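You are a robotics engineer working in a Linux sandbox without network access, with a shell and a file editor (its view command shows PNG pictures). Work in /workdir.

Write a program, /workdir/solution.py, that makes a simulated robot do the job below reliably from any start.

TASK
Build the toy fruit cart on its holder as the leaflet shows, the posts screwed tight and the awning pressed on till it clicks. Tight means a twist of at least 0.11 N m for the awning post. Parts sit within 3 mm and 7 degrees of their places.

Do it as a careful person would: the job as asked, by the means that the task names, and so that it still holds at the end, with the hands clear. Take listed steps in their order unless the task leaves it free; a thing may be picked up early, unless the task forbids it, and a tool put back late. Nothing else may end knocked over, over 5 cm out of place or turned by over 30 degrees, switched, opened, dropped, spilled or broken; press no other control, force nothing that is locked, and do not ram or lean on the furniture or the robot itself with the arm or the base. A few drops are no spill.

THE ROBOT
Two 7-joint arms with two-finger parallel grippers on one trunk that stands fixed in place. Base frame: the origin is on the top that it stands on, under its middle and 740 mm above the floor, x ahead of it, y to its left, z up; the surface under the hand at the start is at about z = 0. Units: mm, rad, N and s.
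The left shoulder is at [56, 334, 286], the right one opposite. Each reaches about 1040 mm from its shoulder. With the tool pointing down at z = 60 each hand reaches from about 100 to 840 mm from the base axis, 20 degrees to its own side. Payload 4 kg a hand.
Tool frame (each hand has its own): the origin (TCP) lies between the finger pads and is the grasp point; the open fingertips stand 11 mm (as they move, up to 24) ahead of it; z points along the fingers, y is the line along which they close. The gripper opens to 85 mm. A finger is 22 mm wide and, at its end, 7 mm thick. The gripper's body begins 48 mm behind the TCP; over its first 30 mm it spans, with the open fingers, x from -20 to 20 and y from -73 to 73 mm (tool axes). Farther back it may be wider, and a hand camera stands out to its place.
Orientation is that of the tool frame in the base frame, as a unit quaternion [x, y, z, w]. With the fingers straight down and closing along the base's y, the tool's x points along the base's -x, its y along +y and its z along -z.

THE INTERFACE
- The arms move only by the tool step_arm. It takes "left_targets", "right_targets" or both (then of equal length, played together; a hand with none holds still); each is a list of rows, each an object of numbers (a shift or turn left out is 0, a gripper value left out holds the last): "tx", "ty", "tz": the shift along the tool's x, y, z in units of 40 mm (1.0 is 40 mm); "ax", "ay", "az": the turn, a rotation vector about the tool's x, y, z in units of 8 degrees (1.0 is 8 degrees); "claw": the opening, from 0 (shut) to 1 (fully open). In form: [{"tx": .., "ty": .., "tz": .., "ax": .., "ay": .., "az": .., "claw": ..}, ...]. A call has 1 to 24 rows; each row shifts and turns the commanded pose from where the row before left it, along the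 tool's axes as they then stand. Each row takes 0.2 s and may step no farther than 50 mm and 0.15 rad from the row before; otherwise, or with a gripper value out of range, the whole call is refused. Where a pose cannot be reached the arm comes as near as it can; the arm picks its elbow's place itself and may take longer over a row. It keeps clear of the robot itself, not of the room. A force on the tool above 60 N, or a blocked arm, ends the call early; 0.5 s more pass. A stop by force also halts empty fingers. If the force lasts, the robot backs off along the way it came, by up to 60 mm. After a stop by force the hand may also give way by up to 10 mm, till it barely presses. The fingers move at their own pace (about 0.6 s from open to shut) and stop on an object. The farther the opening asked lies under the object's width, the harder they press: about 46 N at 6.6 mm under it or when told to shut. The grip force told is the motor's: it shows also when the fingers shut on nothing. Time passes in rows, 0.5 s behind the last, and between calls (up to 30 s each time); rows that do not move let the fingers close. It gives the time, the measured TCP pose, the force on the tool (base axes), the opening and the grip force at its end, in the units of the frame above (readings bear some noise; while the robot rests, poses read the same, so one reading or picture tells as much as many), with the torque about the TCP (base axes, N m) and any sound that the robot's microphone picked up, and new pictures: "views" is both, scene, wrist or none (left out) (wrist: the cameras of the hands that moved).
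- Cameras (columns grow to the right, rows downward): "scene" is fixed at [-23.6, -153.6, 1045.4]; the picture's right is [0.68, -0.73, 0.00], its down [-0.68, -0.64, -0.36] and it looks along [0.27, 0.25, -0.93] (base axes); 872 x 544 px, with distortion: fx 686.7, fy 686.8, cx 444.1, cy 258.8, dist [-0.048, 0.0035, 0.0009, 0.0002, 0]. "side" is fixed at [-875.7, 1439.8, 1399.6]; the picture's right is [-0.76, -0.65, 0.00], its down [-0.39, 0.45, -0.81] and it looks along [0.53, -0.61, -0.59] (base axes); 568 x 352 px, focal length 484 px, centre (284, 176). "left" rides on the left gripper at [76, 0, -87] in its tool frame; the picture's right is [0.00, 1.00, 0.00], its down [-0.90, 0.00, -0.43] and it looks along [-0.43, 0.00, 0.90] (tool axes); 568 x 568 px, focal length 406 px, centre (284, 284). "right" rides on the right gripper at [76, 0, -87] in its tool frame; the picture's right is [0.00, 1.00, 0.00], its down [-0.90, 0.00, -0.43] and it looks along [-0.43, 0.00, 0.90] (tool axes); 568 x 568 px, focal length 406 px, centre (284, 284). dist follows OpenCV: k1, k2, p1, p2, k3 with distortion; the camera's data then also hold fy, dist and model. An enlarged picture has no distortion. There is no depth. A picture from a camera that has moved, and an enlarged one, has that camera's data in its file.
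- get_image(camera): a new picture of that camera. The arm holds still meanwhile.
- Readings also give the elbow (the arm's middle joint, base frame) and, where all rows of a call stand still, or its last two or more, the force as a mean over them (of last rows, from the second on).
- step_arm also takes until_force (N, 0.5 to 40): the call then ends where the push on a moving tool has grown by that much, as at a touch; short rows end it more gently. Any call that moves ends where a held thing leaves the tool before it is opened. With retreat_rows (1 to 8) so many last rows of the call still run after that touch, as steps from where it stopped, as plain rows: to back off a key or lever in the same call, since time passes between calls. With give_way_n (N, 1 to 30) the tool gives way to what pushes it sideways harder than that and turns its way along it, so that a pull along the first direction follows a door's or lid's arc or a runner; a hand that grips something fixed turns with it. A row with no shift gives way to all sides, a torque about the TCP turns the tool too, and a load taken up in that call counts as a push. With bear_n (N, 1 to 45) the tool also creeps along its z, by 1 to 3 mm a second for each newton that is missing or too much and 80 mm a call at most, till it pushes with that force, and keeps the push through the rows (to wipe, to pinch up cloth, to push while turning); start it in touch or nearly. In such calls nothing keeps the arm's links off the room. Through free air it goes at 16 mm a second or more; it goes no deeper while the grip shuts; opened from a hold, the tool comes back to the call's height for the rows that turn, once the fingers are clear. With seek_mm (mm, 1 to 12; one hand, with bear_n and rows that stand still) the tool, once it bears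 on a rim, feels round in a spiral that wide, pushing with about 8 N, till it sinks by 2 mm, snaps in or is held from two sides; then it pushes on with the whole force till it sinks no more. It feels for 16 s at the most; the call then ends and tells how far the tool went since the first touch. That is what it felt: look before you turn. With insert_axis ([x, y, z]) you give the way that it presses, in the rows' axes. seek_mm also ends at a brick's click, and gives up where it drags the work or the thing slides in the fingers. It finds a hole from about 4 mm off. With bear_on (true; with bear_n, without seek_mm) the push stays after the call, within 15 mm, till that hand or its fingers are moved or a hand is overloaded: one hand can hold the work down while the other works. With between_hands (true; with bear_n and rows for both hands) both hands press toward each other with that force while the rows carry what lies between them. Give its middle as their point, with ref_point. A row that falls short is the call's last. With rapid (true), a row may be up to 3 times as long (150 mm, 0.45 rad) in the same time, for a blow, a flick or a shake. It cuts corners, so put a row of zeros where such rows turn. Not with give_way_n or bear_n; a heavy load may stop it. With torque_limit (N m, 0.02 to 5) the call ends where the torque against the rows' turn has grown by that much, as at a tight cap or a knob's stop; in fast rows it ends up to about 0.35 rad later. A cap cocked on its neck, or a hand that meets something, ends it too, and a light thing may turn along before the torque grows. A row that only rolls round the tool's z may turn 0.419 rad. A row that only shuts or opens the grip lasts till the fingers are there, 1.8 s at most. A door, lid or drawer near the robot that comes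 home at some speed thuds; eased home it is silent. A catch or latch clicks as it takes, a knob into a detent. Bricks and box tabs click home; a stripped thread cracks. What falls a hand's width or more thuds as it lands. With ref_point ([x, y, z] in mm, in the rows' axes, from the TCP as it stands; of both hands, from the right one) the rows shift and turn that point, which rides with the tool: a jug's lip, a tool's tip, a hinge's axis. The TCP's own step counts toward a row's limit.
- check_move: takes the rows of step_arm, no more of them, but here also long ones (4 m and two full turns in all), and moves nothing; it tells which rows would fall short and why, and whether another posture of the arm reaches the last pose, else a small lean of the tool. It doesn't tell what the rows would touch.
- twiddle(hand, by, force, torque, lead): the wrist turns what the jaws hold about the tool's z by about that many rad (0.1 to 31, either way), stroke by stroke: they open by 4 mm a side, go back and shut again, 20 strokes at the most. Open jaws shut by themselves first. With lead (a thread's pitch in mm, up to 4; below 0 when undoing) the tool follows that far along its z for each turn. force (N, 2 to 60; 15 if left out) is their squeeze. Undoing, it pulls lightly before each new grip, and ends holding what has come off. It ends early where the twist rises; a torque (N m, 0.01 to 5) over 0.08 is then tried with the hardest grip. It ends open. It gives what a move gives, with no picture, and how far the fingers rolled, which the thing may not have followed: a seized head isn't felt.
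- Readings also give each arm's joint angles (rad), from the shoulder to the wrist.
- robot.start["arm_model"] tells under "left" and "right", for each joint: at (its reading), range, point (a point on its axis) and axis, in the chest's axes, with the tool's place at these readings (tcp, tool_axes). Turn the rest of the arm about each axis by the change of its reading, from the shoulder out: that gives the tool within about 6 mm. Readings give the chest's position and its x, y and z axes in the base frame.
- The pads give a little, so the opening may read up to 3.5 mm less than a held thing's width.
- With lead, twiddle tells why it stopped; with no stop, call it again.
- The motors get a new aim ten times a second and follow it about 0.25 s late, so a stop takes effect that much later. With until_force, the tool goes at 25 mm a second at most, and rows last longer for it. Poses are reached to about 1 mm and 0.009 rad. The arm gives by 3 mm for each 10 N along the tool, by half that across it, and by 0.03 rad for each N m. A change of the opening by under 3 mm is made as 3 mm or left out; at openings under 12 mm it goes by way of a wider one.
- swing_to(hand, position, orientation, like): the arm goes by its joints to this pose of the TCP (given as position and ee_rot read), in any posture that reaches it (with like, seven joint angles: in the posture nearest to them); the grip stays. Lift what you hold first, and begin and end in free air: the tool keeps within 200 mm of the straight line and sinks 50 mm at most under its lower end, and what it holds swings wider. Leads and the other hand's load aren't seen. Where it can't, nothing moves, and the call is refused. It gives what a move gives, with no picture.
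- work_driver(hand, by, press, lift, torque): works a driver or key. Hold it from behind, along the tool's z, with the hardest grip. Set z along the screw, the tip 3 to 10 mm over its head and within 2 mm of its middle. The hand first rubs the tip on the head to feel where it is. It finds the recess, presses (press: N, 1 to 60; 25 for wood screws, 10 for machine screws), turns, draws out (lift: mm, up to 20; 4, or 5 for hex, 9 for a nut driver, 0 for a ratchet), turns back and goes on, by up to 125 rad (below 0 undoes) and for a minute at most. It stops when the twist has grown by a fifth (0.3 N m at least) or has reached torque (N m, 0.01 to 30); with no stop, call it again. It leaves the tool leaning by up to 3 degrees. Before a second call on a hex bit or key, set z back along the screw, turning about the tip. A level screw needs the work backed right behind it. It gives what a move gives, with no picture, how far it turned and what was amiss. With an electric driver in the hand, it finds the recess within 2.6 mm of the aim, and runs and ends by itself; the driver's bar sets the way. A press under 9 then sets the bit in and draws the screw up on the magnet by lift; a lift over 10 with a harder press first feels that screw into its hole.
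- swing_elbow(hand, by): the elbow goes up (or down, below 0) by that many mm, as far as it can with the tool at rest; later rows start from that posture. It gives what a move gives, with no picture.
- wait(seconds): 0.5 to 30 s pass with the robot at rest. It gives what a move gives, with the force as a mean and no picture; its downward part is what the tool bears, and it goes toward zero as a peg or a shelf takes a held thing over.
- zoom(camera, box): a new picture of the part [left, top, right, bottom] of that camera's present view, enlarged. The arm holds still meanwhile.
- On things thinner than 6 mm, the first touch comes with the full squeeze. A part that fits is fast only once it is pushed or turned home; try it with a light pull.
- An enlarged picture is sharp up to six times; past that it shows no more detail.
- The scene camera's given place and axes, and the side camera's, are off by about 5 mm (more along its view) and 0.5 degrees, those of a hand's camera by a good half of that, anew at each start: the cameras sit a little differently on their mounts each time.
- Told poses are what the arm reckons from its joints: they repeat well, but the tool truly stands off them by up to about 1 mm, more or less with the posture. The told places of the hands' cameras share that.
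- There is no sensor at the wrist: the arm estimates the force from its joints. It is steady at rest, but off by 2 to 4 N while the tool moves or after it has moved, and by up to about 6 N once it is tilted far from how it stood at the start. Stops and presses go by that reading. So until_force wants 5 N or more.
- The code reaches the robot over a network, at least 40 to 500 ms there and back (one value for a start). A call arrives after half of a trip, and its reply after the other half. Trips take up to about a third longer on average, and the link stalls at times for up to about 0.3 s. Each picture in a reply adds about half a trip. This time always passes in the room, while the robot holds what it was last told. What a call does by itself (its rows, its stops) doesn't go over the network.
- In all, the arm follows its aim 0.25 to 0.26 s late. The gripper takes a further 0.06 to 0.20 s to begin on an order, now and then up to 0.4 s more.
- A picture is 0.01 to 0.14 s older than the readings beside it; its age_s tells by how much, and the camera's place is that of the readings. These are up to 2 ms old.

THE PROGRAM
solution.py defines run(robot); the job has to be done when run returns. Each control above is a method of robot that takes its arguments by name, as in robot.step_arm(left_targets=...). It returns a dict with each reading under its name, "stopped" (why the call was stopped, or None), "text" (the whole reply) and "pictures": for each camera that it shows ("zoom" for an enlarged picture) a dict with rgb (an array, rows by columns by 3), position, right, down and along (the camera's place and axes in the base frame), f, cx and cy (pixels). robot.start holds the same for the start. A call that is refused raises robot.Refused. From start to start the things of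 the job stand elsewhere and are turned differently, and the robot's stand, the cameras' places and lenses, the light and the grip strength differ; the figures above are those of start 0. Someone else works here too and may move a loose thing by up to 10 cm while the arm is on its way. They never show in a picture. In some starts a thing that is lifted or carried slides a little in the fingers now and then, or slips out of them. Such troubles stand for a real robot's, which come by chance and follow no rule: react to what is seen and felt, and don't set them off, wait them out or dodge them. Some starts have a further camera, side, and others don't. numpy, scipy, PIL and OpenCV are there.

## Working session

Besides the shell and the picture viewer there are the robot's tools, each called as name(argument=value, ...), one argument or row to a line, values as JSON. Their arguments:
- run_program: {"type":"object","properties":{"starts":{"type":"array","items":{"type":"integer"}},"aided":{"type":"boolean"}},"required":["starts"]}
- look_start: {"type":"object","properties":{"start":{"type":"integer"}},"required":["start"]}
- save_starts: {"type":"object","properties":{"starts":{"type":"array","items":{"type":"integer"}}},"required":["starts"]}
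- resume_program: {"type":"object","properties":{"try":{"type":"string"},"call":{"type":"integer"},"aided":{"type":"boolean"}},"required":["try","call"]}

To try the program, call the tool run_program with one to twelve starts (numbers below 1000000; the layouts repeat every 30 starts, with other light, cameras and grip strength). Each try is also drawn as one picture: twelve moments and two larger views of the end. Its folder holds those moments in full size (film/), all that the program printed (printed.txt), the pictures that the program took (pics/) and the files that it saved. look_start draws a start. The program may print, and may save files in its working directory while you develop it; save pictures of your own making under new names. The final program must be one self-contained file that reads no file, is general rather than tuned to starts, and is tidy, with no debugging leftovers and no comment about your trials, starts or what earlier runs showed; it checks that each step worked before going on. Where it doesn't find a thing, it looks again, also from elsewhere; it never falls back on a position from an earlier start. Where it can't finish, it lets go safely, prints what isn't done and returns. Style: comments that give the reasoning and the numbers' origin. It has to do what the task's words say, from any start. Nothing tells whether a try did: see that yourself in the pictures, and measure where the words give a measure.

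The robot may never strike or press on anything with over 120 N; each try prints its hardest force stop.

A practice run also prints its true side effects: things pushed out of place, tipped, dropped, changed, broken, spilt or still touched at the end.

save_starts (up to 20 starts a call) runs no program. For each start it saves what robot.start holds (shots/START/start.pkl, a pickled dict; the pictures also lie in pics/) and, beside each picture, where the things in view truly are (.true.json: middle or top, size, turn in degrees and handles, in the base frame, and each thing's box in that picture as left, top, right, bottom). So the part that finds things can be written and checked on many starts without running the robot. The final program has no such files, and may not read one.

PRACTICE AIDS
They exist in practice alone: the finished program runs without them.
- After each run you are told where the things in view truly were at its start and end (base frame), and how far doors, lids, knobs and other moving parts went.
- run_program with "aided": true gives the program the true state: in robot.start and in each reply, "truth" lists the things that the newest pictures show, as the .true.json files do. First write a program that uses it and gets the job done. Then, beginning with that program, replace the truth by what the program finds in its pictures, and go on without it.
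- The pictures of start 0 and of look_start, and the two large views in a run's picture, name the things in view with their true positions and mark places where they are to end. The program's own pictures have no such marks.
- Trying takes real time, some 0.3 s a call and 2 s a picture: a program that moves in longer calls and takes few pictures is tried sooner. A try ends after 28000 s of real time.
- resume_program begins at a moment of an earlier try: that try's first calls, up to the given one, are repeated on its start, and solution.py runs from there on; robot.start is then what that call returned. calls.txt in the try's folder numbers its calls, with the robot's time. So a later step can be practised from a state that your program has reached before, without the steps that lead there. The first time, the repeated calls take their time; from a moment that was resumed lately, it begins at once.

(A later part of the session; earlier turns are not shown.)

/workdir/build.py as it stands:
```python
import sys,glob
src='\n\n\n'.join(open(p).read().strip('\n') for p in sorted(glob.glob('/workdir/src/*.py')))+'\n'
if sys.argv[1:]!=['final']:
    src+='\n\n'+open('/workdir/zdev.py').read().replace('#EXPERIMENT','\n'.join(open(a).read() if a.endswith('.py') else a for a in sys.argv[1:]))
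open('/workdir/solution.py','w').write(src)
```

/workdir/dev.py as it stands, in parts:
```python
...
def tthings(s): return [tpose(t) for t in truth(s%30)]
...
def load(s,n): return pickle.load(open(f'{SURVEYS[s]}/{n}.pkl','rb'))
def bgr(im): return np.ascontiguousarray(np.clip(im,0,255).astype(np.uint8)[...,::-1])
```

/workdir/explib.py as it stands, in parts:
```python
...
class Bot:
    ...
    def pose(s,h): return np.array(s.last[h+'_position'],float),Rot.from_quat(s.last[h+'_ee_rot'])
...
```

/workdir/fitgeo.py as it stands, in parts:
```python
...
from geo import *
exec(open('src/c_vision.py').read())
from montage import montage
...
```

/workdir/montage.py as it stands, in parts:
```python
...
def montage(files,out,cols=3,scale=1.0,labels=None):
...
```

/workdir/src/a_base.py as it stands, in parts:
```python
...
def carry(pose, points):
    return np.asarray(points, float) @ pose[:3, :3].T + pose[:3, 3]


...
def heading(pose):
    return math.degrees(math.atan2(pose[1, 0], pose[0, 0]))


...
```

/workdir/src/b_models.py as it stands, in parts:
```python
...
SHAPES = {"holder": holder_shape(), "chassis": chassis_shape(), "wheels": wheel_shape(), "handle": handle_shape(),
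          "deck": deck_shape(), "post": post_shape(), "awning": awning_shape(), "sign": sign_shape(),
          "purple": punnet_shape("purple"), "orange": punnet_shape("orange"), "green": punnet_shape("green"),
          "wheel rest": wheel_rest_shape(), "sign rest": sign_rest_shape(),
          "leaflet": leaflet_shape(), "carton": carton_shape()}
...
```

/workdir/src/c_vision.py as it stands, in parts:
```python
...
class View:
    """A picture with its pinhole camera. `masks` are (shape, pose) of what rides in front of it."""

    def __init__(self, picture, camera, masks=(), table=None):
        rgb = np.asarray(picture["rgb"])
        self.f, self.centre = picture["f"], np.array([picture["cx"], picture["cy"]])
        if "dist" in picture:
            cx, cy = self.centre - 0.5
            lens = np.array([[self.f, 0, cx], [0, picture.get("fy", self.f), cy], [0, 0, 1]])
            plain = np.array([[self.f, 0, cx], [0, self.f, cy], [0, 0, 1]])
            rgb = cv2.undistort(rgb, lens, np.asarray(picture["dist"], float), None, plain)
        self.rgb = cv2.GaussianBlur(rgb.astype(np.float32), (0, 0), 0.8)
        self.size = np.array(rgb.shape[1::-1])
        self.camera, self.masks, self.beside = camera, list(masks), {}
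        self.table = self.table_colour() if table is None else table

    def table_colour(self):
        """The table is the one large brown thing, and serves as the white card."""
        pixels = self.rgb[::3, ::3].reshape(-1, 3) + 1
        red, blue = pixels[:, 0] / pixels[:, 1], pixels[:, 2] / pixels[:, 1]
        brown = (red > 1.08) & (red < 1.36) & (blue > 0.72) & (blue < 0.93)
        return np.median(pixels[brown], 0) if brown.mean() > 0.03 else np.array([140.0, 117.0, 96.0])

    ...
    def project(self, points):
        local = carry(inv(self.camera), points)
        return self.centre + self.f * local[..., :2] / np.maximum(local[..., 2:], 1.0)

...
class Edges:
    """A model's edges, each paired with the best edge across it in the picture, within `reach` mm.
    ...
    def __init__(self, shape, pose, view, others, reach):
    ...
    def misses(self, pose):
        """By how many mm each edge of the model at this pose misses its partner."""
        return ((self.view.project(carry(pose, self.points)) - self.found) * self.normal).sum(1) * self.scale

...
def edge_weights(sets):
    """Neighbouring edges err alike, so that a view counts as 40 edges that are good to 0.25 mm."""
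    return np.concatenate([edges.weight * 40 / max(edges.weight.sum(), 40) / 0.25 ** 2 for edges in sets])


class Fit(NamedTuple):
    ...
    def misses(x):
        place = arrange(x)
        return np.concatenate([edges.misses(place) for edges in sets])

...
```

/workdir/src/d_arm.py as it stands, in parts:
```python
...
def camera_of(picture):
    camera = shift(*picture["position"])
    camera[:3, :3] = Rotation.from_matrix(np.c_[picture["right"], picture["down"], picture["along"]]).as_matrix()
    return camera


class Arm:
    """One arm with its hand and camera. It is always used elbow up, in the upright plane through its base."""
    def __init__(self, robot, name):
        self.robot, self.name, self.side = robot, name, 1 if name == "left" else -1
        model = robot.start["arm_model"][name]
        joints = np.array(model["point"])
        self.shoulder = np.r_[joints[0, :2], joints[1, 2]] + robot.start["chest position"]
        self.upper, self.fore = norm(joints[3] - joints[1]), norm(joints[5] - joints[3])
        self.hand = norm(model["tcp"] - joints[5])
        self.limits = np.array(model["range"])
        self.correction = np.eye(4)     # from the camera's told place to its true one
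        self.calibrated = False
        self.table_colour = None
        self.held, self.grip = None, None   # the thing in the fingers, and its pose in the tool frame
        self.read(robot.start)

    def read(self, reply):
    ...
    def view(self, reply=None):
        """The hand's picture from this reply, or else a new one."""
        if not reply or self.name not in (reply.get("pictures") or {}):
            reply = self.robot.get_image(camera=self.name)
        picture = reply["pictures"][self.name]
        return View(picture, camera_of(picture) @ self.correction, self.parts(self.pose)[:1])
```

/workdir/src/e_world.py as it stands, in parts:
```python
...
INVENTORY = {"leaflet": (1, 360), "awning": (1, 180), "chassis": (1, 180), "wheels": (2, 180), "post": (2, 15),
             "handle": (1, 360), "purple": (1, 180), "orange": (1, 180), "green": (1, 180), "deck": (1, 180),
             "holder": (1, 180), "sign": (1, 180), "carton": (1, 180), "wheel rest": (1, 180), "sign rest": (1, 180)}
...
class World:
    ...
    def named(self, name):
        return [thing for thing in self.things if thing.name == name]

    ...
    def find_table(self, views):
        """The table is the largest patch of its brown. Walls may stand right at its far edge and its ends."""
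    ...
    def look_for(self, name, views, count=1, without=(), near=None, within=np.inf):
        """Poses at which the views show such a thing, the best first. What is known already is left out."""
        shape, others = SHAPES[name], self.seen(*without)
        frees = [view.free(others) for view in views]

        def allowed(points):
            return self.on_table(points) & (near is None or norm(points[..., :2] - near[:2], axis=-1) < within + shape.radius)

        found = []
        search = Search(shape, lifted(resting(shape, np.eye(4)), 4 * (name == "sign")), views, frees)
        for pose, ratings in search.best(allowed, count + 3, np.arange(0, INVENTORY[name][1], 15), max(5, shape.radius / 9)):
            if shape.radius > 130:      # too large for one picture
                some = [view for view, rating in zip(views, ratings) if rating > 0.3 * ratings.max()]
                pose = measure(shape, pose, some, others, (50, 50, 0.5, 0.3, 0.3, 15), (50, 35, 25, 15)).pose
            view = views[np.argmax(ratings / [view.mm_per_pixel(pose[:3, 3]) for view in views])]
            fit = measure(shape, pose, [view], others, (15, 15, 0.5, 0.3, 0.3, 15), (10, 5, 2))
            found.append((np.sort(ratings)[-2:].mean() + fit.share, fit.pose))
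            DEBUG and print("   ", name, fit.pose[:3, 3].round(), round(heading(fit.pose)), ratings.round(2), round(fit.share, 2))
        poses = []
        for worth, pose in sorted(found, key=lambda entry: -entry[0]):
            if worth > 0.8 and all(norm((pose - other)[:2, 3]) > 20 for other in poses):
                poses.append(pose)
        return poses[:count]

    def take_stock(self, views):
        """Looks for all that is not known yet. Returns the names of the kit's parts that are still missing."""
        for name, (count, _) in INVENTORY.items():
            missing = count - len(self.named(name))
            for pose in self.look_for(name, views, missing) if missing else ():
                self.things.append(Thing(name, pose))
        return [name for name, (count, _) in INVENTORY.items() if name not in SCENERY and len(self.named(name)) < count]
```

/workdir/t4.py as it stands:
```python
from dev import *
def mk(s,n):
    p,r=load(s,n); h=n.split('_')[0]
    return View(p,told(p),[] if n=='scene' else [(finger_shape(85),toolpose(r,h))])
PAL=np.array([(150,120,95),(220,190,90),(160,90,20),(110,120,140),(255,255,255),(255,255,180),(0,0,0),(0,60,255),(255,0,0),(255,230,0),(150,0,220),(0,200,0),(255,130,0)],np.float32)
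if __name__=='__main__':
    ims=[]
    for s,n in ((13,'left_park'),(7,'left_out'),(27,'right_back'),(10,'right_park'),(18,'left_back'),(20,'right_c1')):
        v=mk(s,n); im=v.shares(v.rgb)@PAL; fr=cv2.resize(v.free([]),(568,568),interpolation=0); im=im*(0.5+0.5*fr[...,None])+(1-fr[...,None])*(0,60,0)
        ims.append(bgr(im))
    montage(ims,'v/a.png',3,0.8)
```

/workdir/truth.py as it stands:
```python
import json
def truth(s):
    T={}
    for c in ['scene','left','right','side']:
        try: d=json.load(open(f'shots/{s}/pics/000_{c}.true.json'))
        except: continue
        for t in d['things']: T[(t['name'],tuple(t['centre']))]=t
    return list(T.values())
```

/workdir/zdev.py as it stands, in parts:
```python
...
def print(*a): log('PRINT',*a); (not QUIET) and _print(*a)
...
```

```bash
cd /workdir && cat runs/011_start0/log.txt | cut -c1-900; for s in 2 4 27; do grep stock runs/011_start$s/log.txt; done; cat dev.py t5.py t7.py; ls runs/011_start0 runs/011_start0/pics
```

```text
#1 step_arm right n4  t=2 [440.7 -130.2 390.6 y-0.0 t0.2] w85.2 F[ 0.   0.7 -0.6] M[-0.17 -0.06 -0.01]  right joints allow a turn about the tool's z of: [5.76, -1.222]
#2 swing_to right n0  t=6 [319.3 -190.1 380.6 y-90.2 t0.3] w85.2 F[ 1.1 -1.6 -0.5] M[ 0.17  0.18 -0.09]  
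#3 step_arm right n17 {'views': 'wrist'} t=11 [291.1 -199.6 379.3 y0.2 t0.4] w85.2 F[-0.9 -0.1  0.9] M[-0.05 -0.08  0.02]  right joints allow a turn about the tool's z of: [5.76, -0.349]
#4 step_arm right n17 {'views': 'wrist'} t=15 [329.7 -200.8 379.7 y-90.2 t0.1] w85.2 F[ 0.6 -0.3 -0.5] M[-0.08 -0.02 -0.03]  right joints allow a turn about the tool's z of: [4.189, -1.92]
#5 step_arm right n14 {'views': 'wrist'} t=19 [330.1 -169.4 380.3 y-179.7 t0.3] w85.2 F[-0.6  0.7  0.4] M[-0.11 -0.16  0.05]  right joints allow a turn about the tool's z of: [2.443, -3.491]
#6 step_arm right n15 {'views': 'wrist'} t=23 [379.5 -270.5 380.4 y89.7 t0.4] w85.2 F[-0.3  0.6  0.1] M[-0.15  0.03 -0.02]  right joints allow a turn about the tool's z of: [1.222, -4.712]
#7 step_arm right n14  t=26 [320.1 -189.8 380.7 y-179.8 t0.6] w85.2 F[ 0.9 -0.9  0.9] M[ 0.06 -0.01 -0.08]  right joints allow a turn about the tool's z of: [2.443, -3.491]
#8 swing_to right n0  t=30 [488.5 -239.4 791.3 y-168.3 t59.8] w85.2 F[-0.2 -4.5  4.5] M[0.17 0.5  0.61]  
#9 step_arm left n3  t=31 [386.3 249.4 390.4 y0.1 t0.2] w85.2 F[ 0.1  0.  -1.7] M[ 0.08  0.12 -0.35]  left joints allow a turn about the tool's z of: [1.222, -5.934]
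#10 swing_to left n0  t=36 [319.8 189.7 380.3 y89.9 t0.1] w85.2 F[-0.5 -0.1 -2.2] M[ 0.12  0.   -0.26]  
#11 step_arm left n14 {'views': 'wrist'} t=40 [290.2 200.9 379.8 y0.2 t0.2] w85.2 F[0.3 0.4 0. ] M[ 0.22 -0.02 -0.34]  left joints allow a turn about the tool's z of: [0.349, -5.76]
#12 step_arm left n14 {'views': 'wrist'} t=44 [330.2 199.4 379.8 y89.8 t0.3] w85.2 F[-2.7  1.6 -0.2] M[-0.28 -0.31 -0.24]  left joints allow a turn about the tool's z of: [1.92, -4.189]
#13 step_arm left n15 {'views': 'wrist'} t=48 [330.0 169.8 379.9 y-180.0 t0.1] w85.2 F[ 0.1  0.3 -1. ] M[ 0.02  0.01 -0.13]  left joints allow a turn about the tool's z of: [3.491, -2.443]
#14 step_arm left n15 {'views': 'wrist'} t=52 [379.7 270.4 380.5 y-90.2 t0.2] w85.2 F[-1.4 -0.5 -0.7] M[ 0.19 -0.45 -0.37]  left joints allow a turn about the tool's z of: [4.712, -1.222]
#15 step_arm left n13  t=55 [320.2 190.0 380.5 y-179.8 t0.1] w85.2 F[-0.3  0.9  1.3] M[-0.12  0.1  -0.11]  left joints allow a turn about the tool's z of: [3.491, -2.443]
#16 swing_to left n0  t=58 [488.7 239.5 791.4 y168.2 t60.3] w85.2 F[ 1.3 -2.2 -1. ] M[ 0.16 -0.39 -0.23]  
#17 get_image scene n0 {'camera': 'scene'}
stock [ -50. -510.] [740. 700.] leaflet[623.6 217.1 -10.0 y-91.3 t5.7] awning[502.7 -145.0 1.2 y169.9 t0.1] chassis[226.8 400.8 -0.0 y6.5 t0.5] wheels[286.3 274.4 25.8 y54.6 t0.4] wheels[52.6 154.7 24.4 y93.6 t1.0] post[440.8 -335.7 0.0 y12.1 t0.2] post[505.8 -257.5 0.2 y-30.1 t0.2] handle[179.2 120.2 0.1 y107.1 t0.4] purple[334.0 -340.0 2.1 y142.5 t0.3] orange[186.1 -22.2 0.6 y124.1 t0.3] green[97.7 -93.0 0.3 y148.3 t0.2] deck[437.6 81.9 1.3 y83.5 t0.3] holder[349.7 82.0 -0.1 y89.9 t0.1] sign[427.2 268.6 4.1 y79.5 t0.1] wheel rest[422.5 384.7 0.9 y89.9 t0.5] sign rest[427.2 268.3 0.9 y79.6 t0.0] missing []
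stock [ -50. -560.] [740. 660.] leaflet[617.6 122.8 -2.2 y-89.1 t6.4] awning[567.0 -180.9 0.4 y165.0 t0.0] chassis[210.0 238.2 0.3 y76.0 t0.3] wheels[333.7 218.5 25.0 y130.2 t0.1] wheels[319.8 364.6 26.2 y115.0 t0.2] post[370.9 -287.0 0.0 y-15.9 t0.2] post[313.3 -299.3 0.0 y-22.9 t0.4] handle[221.9 -111.4 -0.5 y-160.1 t0.6] purple[539.7 -300.2 0.1 y12.3 t0.3] orange[173.3 -2.5 0.6 y111.9 t0.2] green[381.9 -406.6 0.7 y-176.0 t0.1] deck[439.8 12.6 -0.3 y98.1 t0.1] holder[347.7 26.9 -0.6 y89.7 t0.5] sign[452.2 192.7 3.9 y80.0 t0.3] carton[659.4 519.7 -7.3 y92.0 t0.7] wheel rest[422.6 328.5 0.2 y89.8 t0.7] sign rest[452.3 192.6 -0.9 y80.1 t0.3] missing []
stock [ -60. -560.] [740. 660.] leaflet[612.1 168.1 -0.8 y-90.6 t3.6] awning[591.5 -220.1 -0.5 y157.3 t0.1] chassis[237.6 314.1 -0.9 y108.8 t0.6] wheels[364.1 142.3 25.2 y165.1 t1.0] wheels[419.3 338.0 25.9 y94.5 t0.2] post[359.3 -332.4 -0.0 y-11.1 t0.3] post[450.3 -285.6 0.1 y-19.6 t0.5] handle[220.6 152.5 -0.9 y-159.9 t0.8] purple[521.8 -412.3 0.3 y89.5 t0.7] orange[221.2 -233.0 0.9 y170.4 t0.1] green[273.0 -70.0 1.0 y100.9 t0.1] deck[454.9 27.3 -0.6 y93.0 t0.1] holder[345.1 28.7 -0.9 y90.2 t0.3] sign[449.1 178.5 4.0 y93.6 t0.3] carton[662.8 528.8 1.1 y92.6 t1.4] wheel rest[421.7 302.3 0.2 y94.4 t0.4] sign rest[448.9 178.6 -0.6 y93.7 t0.0] missing []
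stock [-150. -460.] [640. 780.] leaflet[520.1 324.9 -24.8 y-91.0 t13.7] awning[495.5 -160.2 1.5 y39.0 t0.4] chassis[172.3 408.3 0.9 y103.7 t0.3] wheels[159.1 213.0 25.2 y29.0 t0.1] wheels[304.0 410.8 26.1 y84.6 t0.7] post[226.1 -199.2 0.0 y15.0 t0.2] post[319.1 -150.3 0.0 y1.3 t1.1] handle[101.1 57.0 0.0 y113.3 t0.2] purple[179.4 -316.0 1.7 y91.4 t0.1] orange[356.5 -301.5 1.5 y12.1 t0.3] green[48.9 -201.7 0.9 y166.6 t0.6] deck[373.5 88.5 1.3 y90.0 t0.6] holder[245.5 132.9 -0.5 y89.9 t0.3] sign[316.5 305.5 4.0 y105.4 t0.8] carton[559.5 653.4 -1.2 y93.2 t2.3] wheel rest[313.5 468.8 0.4 y85.6 t1.3] sign rest[318.7 302.8 -0.9 y105.5 t0.8] missing []
import os
os.environ['OMP_NUM_THREADS']='1'; os.environ['OPENBLAS_NUM_THREADS']='1'
import glob,pickle,time,sys,re,json
for _p in sorted(glob.glob('/workdir/src/*.py')): exec(compile(open(_p).read(),_p,'exec'))
from truth import truth
from montage import montage
np.set_printoptions(precision=2,suppress=True,linewidth=180)
NAMES={'cart chassis':'chassis','wheel set':'wheels','pull handle':'handle','cart deck':'deck','purple fruit punnet':'purple','orange fruit punnet':'orange','green fruit punnet':'green','fruit sign':'sign','awning post':'post','striped awning':'awning','sign rest':'sign rest','wheel rest':'wheel rest','leaflet':'leaflet','taped carton':'carton'}
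def tpose(t):
    n=NAMES[t['name']]; x,y,z=t['centre']; P=shift(x,y,0)@turn(z=t.get('yaw') or 0)
    if n=='handle': P=P@shift(33)
    if n=='wheels': P=P@shift(z=z-0.5)
    if n=='sign': P=P@shift(z=4)
    return n,P
def tthings(s): return [tpose(t) for t in truth(s%30)]
def told(p):
    T=np.eye(4); T[:3,:3]=Rotation.from_matrix(np.c_[p['right'],p['down'],p['along']]).as_matrix(); T[:3,3]=p['position']; return T
def toolpose(r,h):
    T=np.eye(4); T[:3,:3]=Rotation.from_quat(r[h+'_ee_rot']).as_matrix(); T[:3,3]=r[h+'_position']; return T
SURVEYS={int(d.split('start')[1]):d for d in sorted(glob.glob('/workdir/runs/009_*')+glob.glob('/workdir/runs/010_*'))}
def load(s,n): return pickle.load(open(f'{SURVEYS[s]}/{n}.pkl','rb'))
def bgr(im): return np.ascontiguousarray(np.clip(im,0,255).astype(np.uint8)[...,::-1])
from t4 import *
class R: pass
import dev; dev.DEBUG=bool(os.environ.get("D"))
for s in map(int,sys.argv[1:]):
    t0=time.time(); rb=R(); rb.start=pickle.load(open(f'shots/{s}/start.pkl','rb'))
    W=World([Arm(rb,'left'),Arm(rb,'right')])
    views=[mk(s,n) for n in ('scene','left_park','left_back','left_out','right_park','right_back','right_out')]
    W.find_table(views); miss=W.take_stock(views); T=tthings(s)
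    txt=''
    for t in W.things:
        tt=[P for n,P in T if n==t.name]
        if tt:
            e=min([(norm(P[:2,3]-t.pose[:2,3]),(heading(t.pose)-heading(P)+45)%90-45 if t.name!='post' else 0) for P in tt])
            if e[0]>7 or abs(e[1])>3: txt+=f' {t.name} e{e[0]:.0f}/{e[1]:.0f}'
        else: txt+=f' {t.name}@{t.pose[:3,3].round()}{heading(t.pose):.0f}'
    print(s,W.low,W.high,'leaflet',W.named('leaflet')[0].pose[:2,3].round(),len(W.things),'missing',miss,txt,f'{time.time()-t0:.0f}s')
from t6 import *
def score(shape,p,views,others):
    sets=[Edges(shape,p,v,others,1) for v in views]
    return sum((e.weight*np.exp(-(e.misses(p)/np.maximum(0.4,0.7*e.scale))**2)).sum() for e in sets)/max(1,sum(len(e.weight) for e in sets))
def draw(im,shape,p,v,others=(),z=1,o=(0,0)):
    e=Edges(shape,p,v,others,1); m=e.misses(p)
    for q,w,mm in zip(v.project(carry(p,e.points)),e.weight,m):
        cv2.circle(im,(int((q[0]-o[0])*z*16-8),int((q[1]-o[1])*z*16-8)),18,(0,255,0) if w>0.1 and abs(mm)<0.4 else (0,160,255) if w>0.1 else (255,0,255),-1,cv2.LINE_AA,4)
def crop(shape,p,v,others=(),size=500):
    q=v.project(carry(p,shape.corners)); a=np.clip(q.min(0)-12,0,v.size).astype(int); b=np.clip(q.max(0)+12,0,v.size).astype(int); z=size/(b-a).max()
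    im=cv2.resize(bgr(v.rgb)[a[1]:b[1],a[0]:b[0]],None,fx=z,fy=z,interpolation=cv2.INTER_CUBIC); draw(im,shape,p,v,others,z,a); return im
if __name__=='__main__':
  ims=[]
  for s in map(int,sys.argv[1:]):
    T=tthings(s); others=[(SHAPES[n],P) for n,P in T if n=='wheels']; txt=''
    for h in ('left','right'):
        views=[mk(s,f'{h}_c{k}') for k in range(3)]
        p=find('holder',views,others,180)
        if heading(p)>0: p=p@turn(z=180)
        x,pose,q=calibrate(views,p,others)
        S=(5,5,.2,.1,.1,5)
        sc=[score(SHAPES['holder'],measure(SHAPES['holder'],pose@turn(z=a),views,others,S,(1,))[0],views,others) for a in (0,180)]
        txt+=f' holder {sc[0]:.3f}/{sc[1]:.3f}'
        for n,P in T:
            if n not in('chassis','purple','green','orange'): continue
            for v in views:
                if not v.inside(v.project(carry(P,SHAPES[n].corners))).all(): continue
                f=[measure(SHAPES[n],P@turn(z=a),[v],[],S,(3,1.5,1)) for a in (0,180 if n=='chassis' else 90)]
                if f[0][1]==0: continue
                sc=[score(SHAPES[n],p,[v],[]) for p,_ in f]; txt+=f' {n} {sc[0]:.3f}/{sc[1]:.3f}'+('!!' if sc[1]>sc[0] else '')
    print(s,txt)
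runs/011_start0:
calls.txt
film
film.png
log.txt
pics
printed.txt
rec.pkl
solution.py

runs/011_start0/pics:
000_left.json
000_left.png
000_right.json
000_right.png
000_scene.json
000_scene.png
000_side.json
000_side.png
004_right.json
004_right.png
005_right.json
005_right.png
007_right.json
007_right.png
008_right.json
008_right.png
016_left.json
016_left.png
017_left.json
017_left.png
019_left.json
019_left.png
020_left.json
020_left.png
025_scene.json
025_scene.png
```

View /workdir/runs/011_start0/film.png

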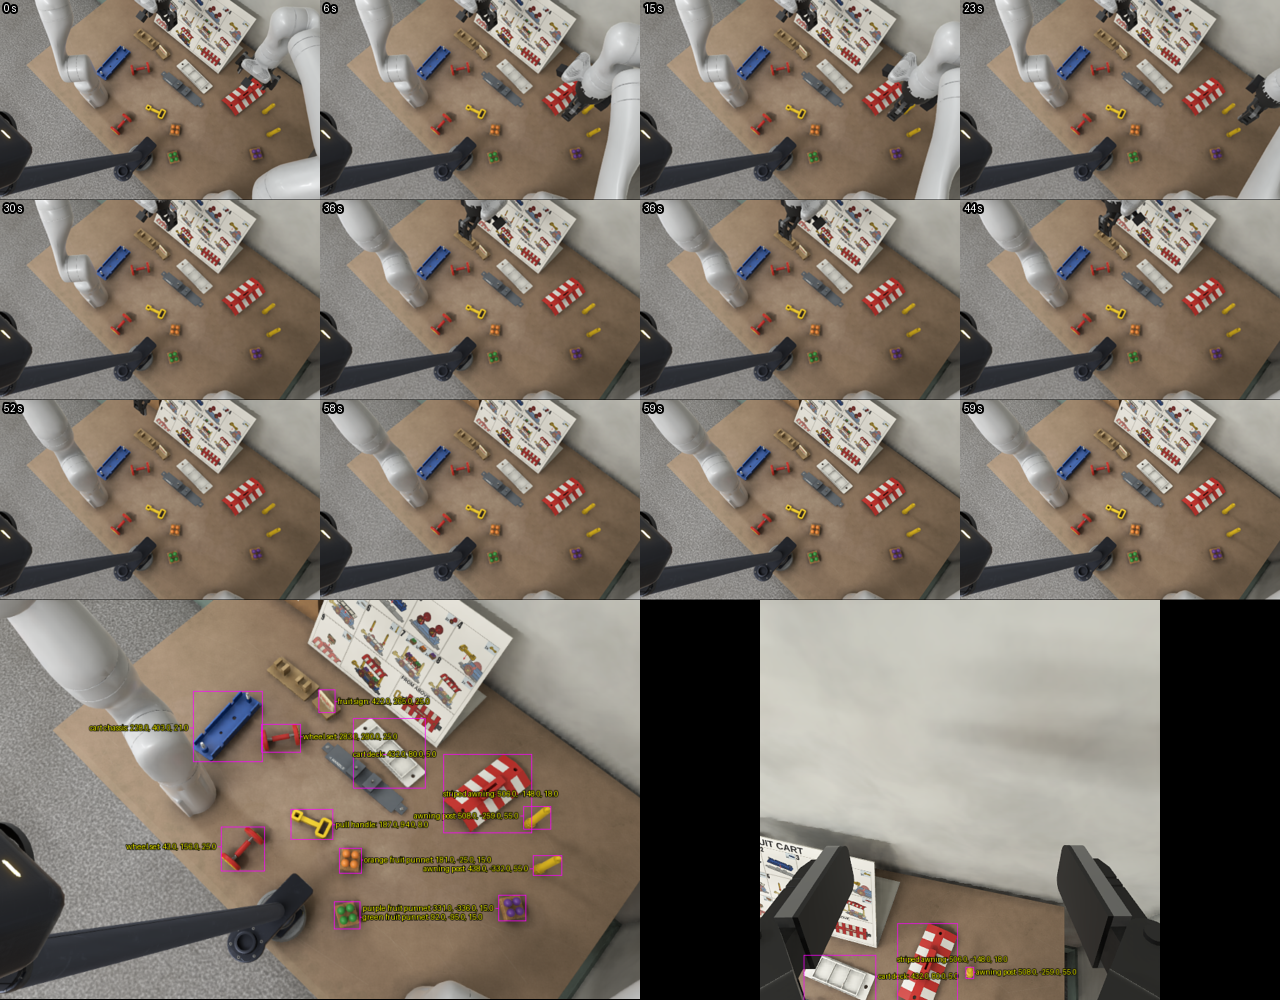

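```bash
cd /workdir && cat >> dev.py <<'EOF'
def rec(run): return pickle.load(open(f'/workdir/runs/{run}/rec.pkl','rb'))
def latest():
    d={}
    for p in sorted(glob.glob('/workdir/runs/*/rec.pkl')):
        r=p.split('/')[-2]; d[int(r.split('start')[1])]=r
    return d
class RB: pass
def survey_views(run,n=8):
    R=rec(run); rb=RB(); rb.start=R[0][2]; arms={h:Arm(rb,h) for h in('left','right')}; views=[]
    for name,k,r in R[1:]:
        for h,p in (r.get('pictures') or {}).items():
            if h=='scene':
                views.append(View(p,camera_of(p))); return list(arms.values()),views
            if h in arms: arms[h].read(r); views.append(arms[h].view(r))
    return list(arms.values()),views
def draw(im,shape,p,v,others=(),z=1,o=(0,0),reach=1):
    e=Edges(shape,p,v,others,reach); m=e.misses(p)
    for q,w,mm in zip(v.project(carry(p,e.points)),e.weight,m):
        cv2.circle(im,(int((q[0]-o[0])*z*16-8),int((q[1]-o[1])*z*16-8)),18,(0,255,0) if w>0.1 and abs(mm)<0.4 else (0,160,255) if w>0.1 else (255,0,255),-1,cv2.LINE_AA,4)
def crop(shape,p,v,others=(),size=500):
    q=v.project(carry(p,shape.corners)); a=np.clip(q.min(0)-12,0,v.size-2).astype(int); b=np.clip(q.max(0)+12,a+2,v.size).astype(int); z=size/(b-a).max()
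    im=cv2.resize(bgr(v.rgb)[a[1]:b[1],a[0]:b[0]],None,fx=z,fy=z,interpolation=cv2.INTER_CUBIC); draw(im,shape,p,v,others,z,a); return im
EOF
cat montage.py; cat > s1.py <<'EOF'
from dev import *
arms,views=survey_views(sys.argv[1]); s=int(sys.argv[1].split('start')[1])
T=dict(tthings(s)); ims=[]
for v in views:
    im=bgr(v.rgb)
    for n in ('leaflet','carton'):
        if n in T: draw(im,SHAPES[n],T[n],v)
    ims.append(im)
montage(ims,'v/a.png',3,420) if 0 else cv2.imwrite('v/a.png',np.vstack([np.hstack([cv2.resize(i,(420,420)) for i in ims[k:k+3]]) for k in (0,3,6)]))
EOF
python3 s1.py 011_start27
```

```text
import sys,cv2,numpy as np
def montage(files,out,cols=3,scale=1.0,labels=None):
    ims=[cv2.imread(f) if isinstance(f,str) else f for f in files]
    ims=[cv2.resize(i,None,fx=scale,fy=scale,interpolation=cv2.INTER_AREA if scale<1 else cv2.INTER_CUBIC) for i in ims]
    h=max(i.shape[0] for i in ims);w=max(i.shape[1] for i in ims)
    rows=(len(ims)+cols-1)//cols
    M=np.zeros((rows*h,cols*w,3),np.uint8)
    for k,i in enumerate(ims):
        r,c=divmod(k,cols)
        M[r*h:r*h+i.shape[0],c*w:c*w+i.shape[1]]=i
        if labels: cv2.putText(M,str(labels[k]),(c*w+4,r*h+18),0,0.6,(0,255,255),2)
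    cv2.imwrite(out,M)
if __name__=='__main__':
    montage(sys.argv[4:],sys.argv[1],int(sys.argv[2]),float(sys.argv[3]),[f.split('/')[-1][:-4] for f in sys.argv[4:]])
```

View /workdir/v/a.png

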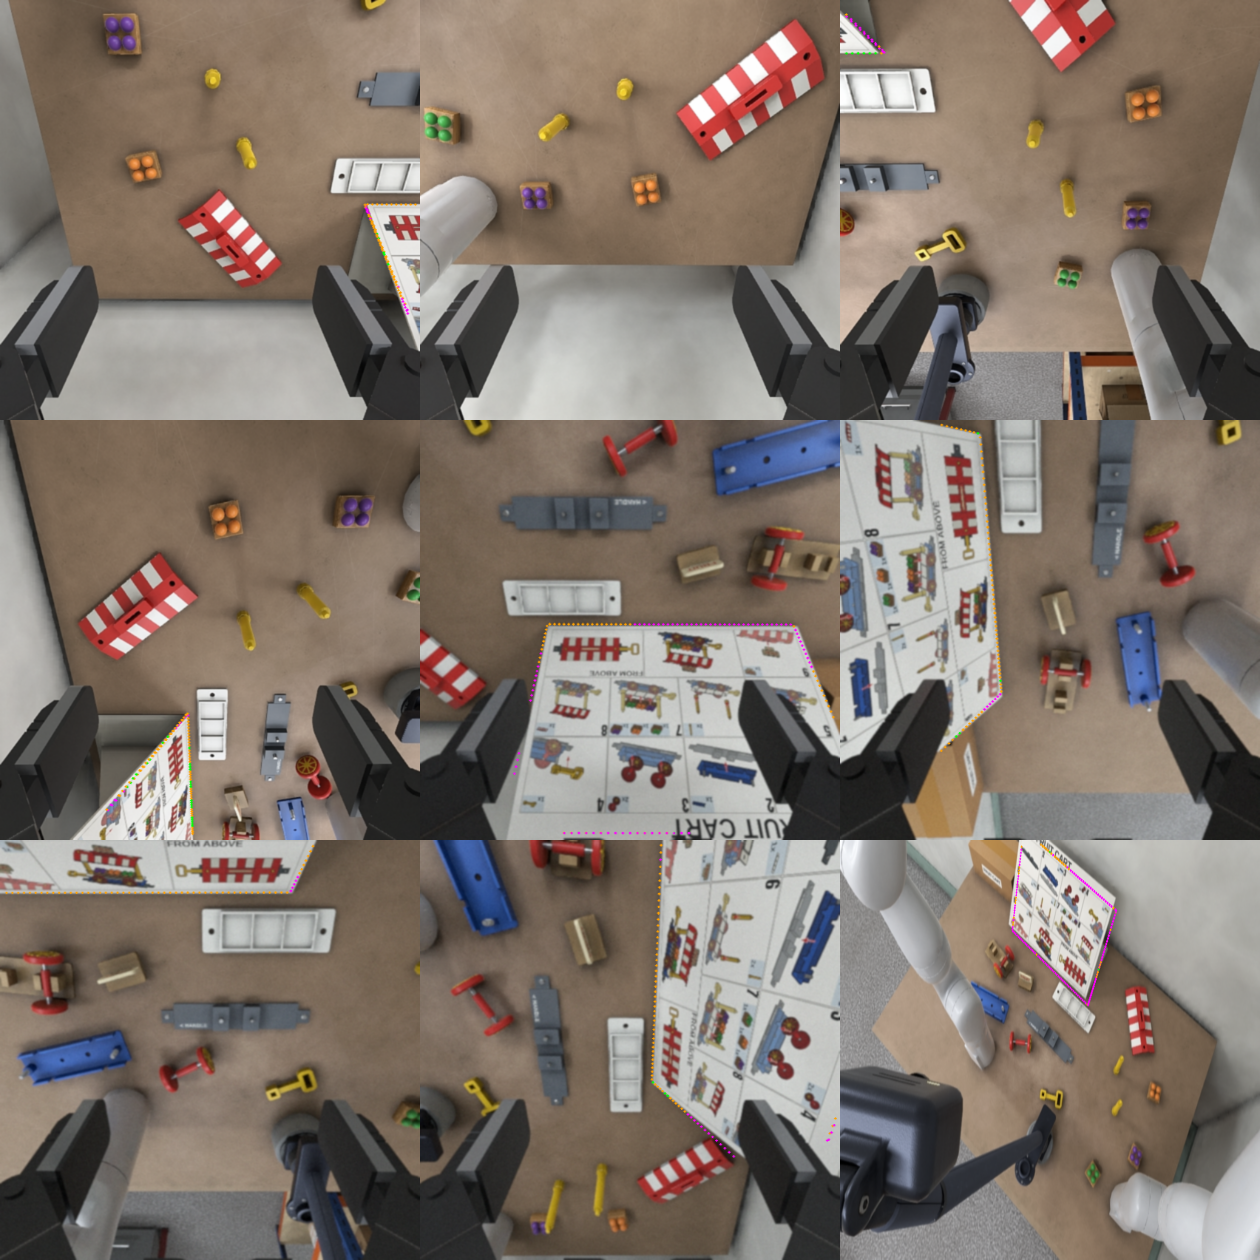

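```bash
cd /workdir && python3 - <<'EOF'
import re
p='src/c_vision.py'; s=open(p).read()
s=s.replace('''    """Neighbouring edges err alike, so that a view counts as 40 edges that are good to 0.25 mm."""
    return np.concatenate([edges.weight * 40 / max(edges.weight.sum(), 40) / 0.25 ** 2 for edges in sets])''','''    """Neighbouring edges err alike, so that a view counts as 40 edges that are good to 0.6 pixels, or 0.25 mm."""
    return np.concatenate([edges.weight * 40 / max(edges.weight.sum(), 40) / np.maximum(0.25, 0.6 * edges.scale) ** 2
                           for edges in sets])''')
s=s.replace("def __init__(self, picture, camera, masks=(), table=None):","def __init__(self, picture, camera, masks=()):").replace("self.table = self.table_colour() if table is None else table","self.table = self.table_colour()")
open(p,'w').write(s)
p='src/d_arm.py'; s=open(p).read()
s=s.replace("        self.table_colour = None\n","").replace("self.held, self.grip = None, None   # the thing in the fingers, and its pose in the tool frame","self.held = None                # the thing in the fingers\n        self.grip = None                # its pose in the tool frame\n        self.held_width = 0.0")
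open(p,'w').write(s)
p='src/e_world.py'; s=open(p).read()
s=s.replace("(50, 50, 0.5, 0.3, 0.3, 15), (50, 35, 25, 15)).pose","(50, 50, 0.01, 0.01, 0.01, 15), (50, 35, 25, 15)).pose").replace("(15, 15, 0.5, 0.3, 0.3, 15), (10, 5, 2))","(15, 15, 0.1, 0.02, 0.02, 15), (10, 5, 2))")
open(p,'w').write(s)
EOF
cat > s2.py <<'EOF'
from dev import *
import dev; dev.DEBUG=bool(os.environ.get("D"))
L=latest()
for s in (map(int,sys.argv[1:]) if sys.argv[1:] else sorted(L)):
    t0=time.time(); arms,views=survey_views(L[s])
    W=World(arms); W.find_table(views); miss=W.take_stock(views); T=tthings(s)
    txt=''
    for t in W.things:
        tt=[P for n,P in T if n==t.name]
        if tt:
            e=min([(norm(P[:2,3]-t.pose[:2,3]),(heading(t.pose)-heading(P)+45)%90-45 if t.name!='post' else 0) for P in tt])
            if e[0]>8 or abs(e[1])>3: txt+=f' {t.name} e{e[0]:.0f}/{e[1]:.0f}'
        elif t.name!='holder': txt+=f' {t.name}@{t.pose[:2,3].round()}{heading(t.pose):.0f}'
    print(s,W.low,W.high,'absent',[n for n in INVENTORY if not W.named(n)],'missing',miss,txt,f'{time.time()-t0:.0f}s')
EOF
python3 s2.py; python3 build.py
```

```text
0 [ -50. -510.] [740. 700.] absent ['carton'] missing []  leaflet e8/-0 wheels e10/1 10s
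2 [ -50. -560.] [740. 660.] absent [] missing []  carton@[653. 516.]92 9s
4 [ -60. -560.] [740. 660.] absent [] missing []  carton@[662. 528.]93 8s
27 [-150. -460.] [640. 780.] absent ['wheel rest'] missing []  leaflet e81/-0 carton@[556. 652.]91 10s
```

run_program(
  starts=[2,6],
)

```text
start 2: the program ran to its end; ended at 169 s after 48 calls; force stops 0; side effects: cart chassis is still touched; picture: runs/012_start2/film.png
truly, at the start (base frame, mm): cart chassis middle [207.0, 241.0, 21.0], turned 76.0 degrees; wheel set middle [335.0, 215.0, 25.0], turned -50.0 degrees; wheel set middle [320.0, 361.0, 25.0], turned -65.0 degrees; pull handle middle [251.0, -96.0, 8.0], turned -160.0 degrees; cart deck middle [441.0, 9.0, 5.0], turned -82.0 degrees; purple fruit punnet middle [539.0, -305.0, 15.0], turned -78.0 degrees; orange fruit punnet middle [171.0, -1.0, 15.0], turned 112.0 degrees; green fruit punnet middle [381.0, -412.0, 15.0], turned -176.0 degrees; fruit sign middle [453.0, 189.0, 25.0], turned -100.0 degrees; awning post middle [307.0, -300.0, 55.0], turned -94.0 degrees; awning post middle [374.0, -287.0, 55.0], turned -62.0 degrees; striped awning middle [566.0, -177.0, 18.0], turned -15.0 degrees; leaflet middle [615.0, 126.0, 133.0], turned -89.0 degrees; sign rest middle [453.0, 189.0, 7.0], turned -100.0 degrees; wheel rest middle [425.0, 330.0, 15.0], turned -90.0 degrees
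truly, at the end (base frame, mm): cart chassis middle [345.0, 30.0, 37.0], turned -90.0 degrees; wheel set middle [354.0, 286.0, 25.0], turned -170.0 degrees; wheel set middle [320.0, 361.0, 25.0], turned -65.0 degrees; pull handle middle [251.0, -96.0, 8.0], turned -160.0 degrees; cart deck middle [441.0, 9.0, 5.0], turned -82.0 degrees; purple fruit punnet middle [539.0, -305.0, 15.0], turned -78.0 degrees; orange fruit punnet middle [171.0, -1.0, 15.0], turned 112.0 degrees; green fruit punnet middle [381.0, -412.0, 15.0], turned -176.0 degrees; fruit sign middle [453.0, 189.0, 25.0], turned -100.0 degrees; awning post middle [307.0, -300.0, 55.0], turned -94.0 degrees; awning post middle [374.0, -287.0, 55.0], turned -62.0 degrees; striped awning middle [566.0, -177.0, 18.0], turned -15.0 degrees; sign rest middle [453.0, 189.0, 7.0], turned -100.0 degrees; leaflet middle [615.0, 126.0, 133.0], turned -89.0 degrees; wheel rest middle [425.0, 330.0, 15.0], turned -90.0 degrees
EXC Trouble('the chassis does not go in')

start 6: the program ran to its end; ended at 152 s after 46 calls; force stops 0; side effects: cart chassis is still touched; picture: runs/012_start6/film.png
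truly, at the start (base frame, mm): cart chassis middle [306.0, 215.0, 21.0], turned -89.0 degrees; wheel set middle [435.0, 379.0, 25.0], turned 63.0 degrees; wheel set middle [76.0, 169.0, 25.0], turned -92.0 degrees; pull handle middle [95.0, -3.0, 8.0], turned 104.0 degrees; cart deck middle [437.0, -133.0, 5.0], turned -92.0 degrees; purple fruit punnet middle [178.0, -172.0, 15.0], turned 36.0 degrees; orange fruit punnet middle [216.0, -323.0, 15.0], turned 170.0 degrees; green fruit punnet middle [514.0, -245.0, 15.0], turned -97.0 degrees; fruit sign middle [450.0, 34.0, 25.0], turned -77.0 degrees; awning post middle [366.0, -264.0, 55.0], turned -65.0 degrees; awning post middle [358.0, -401.0, 55.0], turned -115.0 degrees; striped awning middle [590.0, -362.0, 18.0], turned -160.0 degrees; leaflet middle [612.0, 73.0, 133.0], turned -90.0 degrees; sign rest middle [450.0, 34.0, 7.0], turned -77.0 degrees; wheel rest middle [437.0, 238.0, 15.0], turned -66.0 degrees
truly, at the end (base frame, mm): cart chassis middle [345.0, -70.0, 37.0], turned -90.0 degrees; wheel set middle [435.0, 379.0, 25.0], turned 63.0 degrees; wheel set middle [76.0, 169.0, 25.0], turned -92.0 degrees; pull handle middle [95.0, -3.0, 8.0], turned 104.0 degrees; cart deck middle [437.0, -133.0, 5.0], turned -92.0 degrees; purple fruit punnet middle [178.0, -172.0, 15.0], turned 36.0 degrees; orange fruit punnet middle [216.0, -323.0, 15.0], turned 170.0 degrees; green fruit punnet middle [514.0, -245.0, 15.0], turned -97.0 degrees; fruit sign middle [450.0, 34.0, 25.0], turned -77.0 degrees; awning post middle [366.0, -264.0, 55.0], turned -65.0 degrees; awning post middle [358.0, -401.0, 55.0], turned -115.0 degrees; striped awning middle [590.0, -362.0, 18.0], turned -160.0 degrees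; sign rest middle [450.0, 34.0, 7.0], turned -77.0 degrees; leaflet middle [612.0, 73.0, 133.0], turned -90.0 degrees; wheel rest middle [437.0, 238.0, 15.0], turned -66.0 degrees
EXC Trouble('the chassis does not go in')
```

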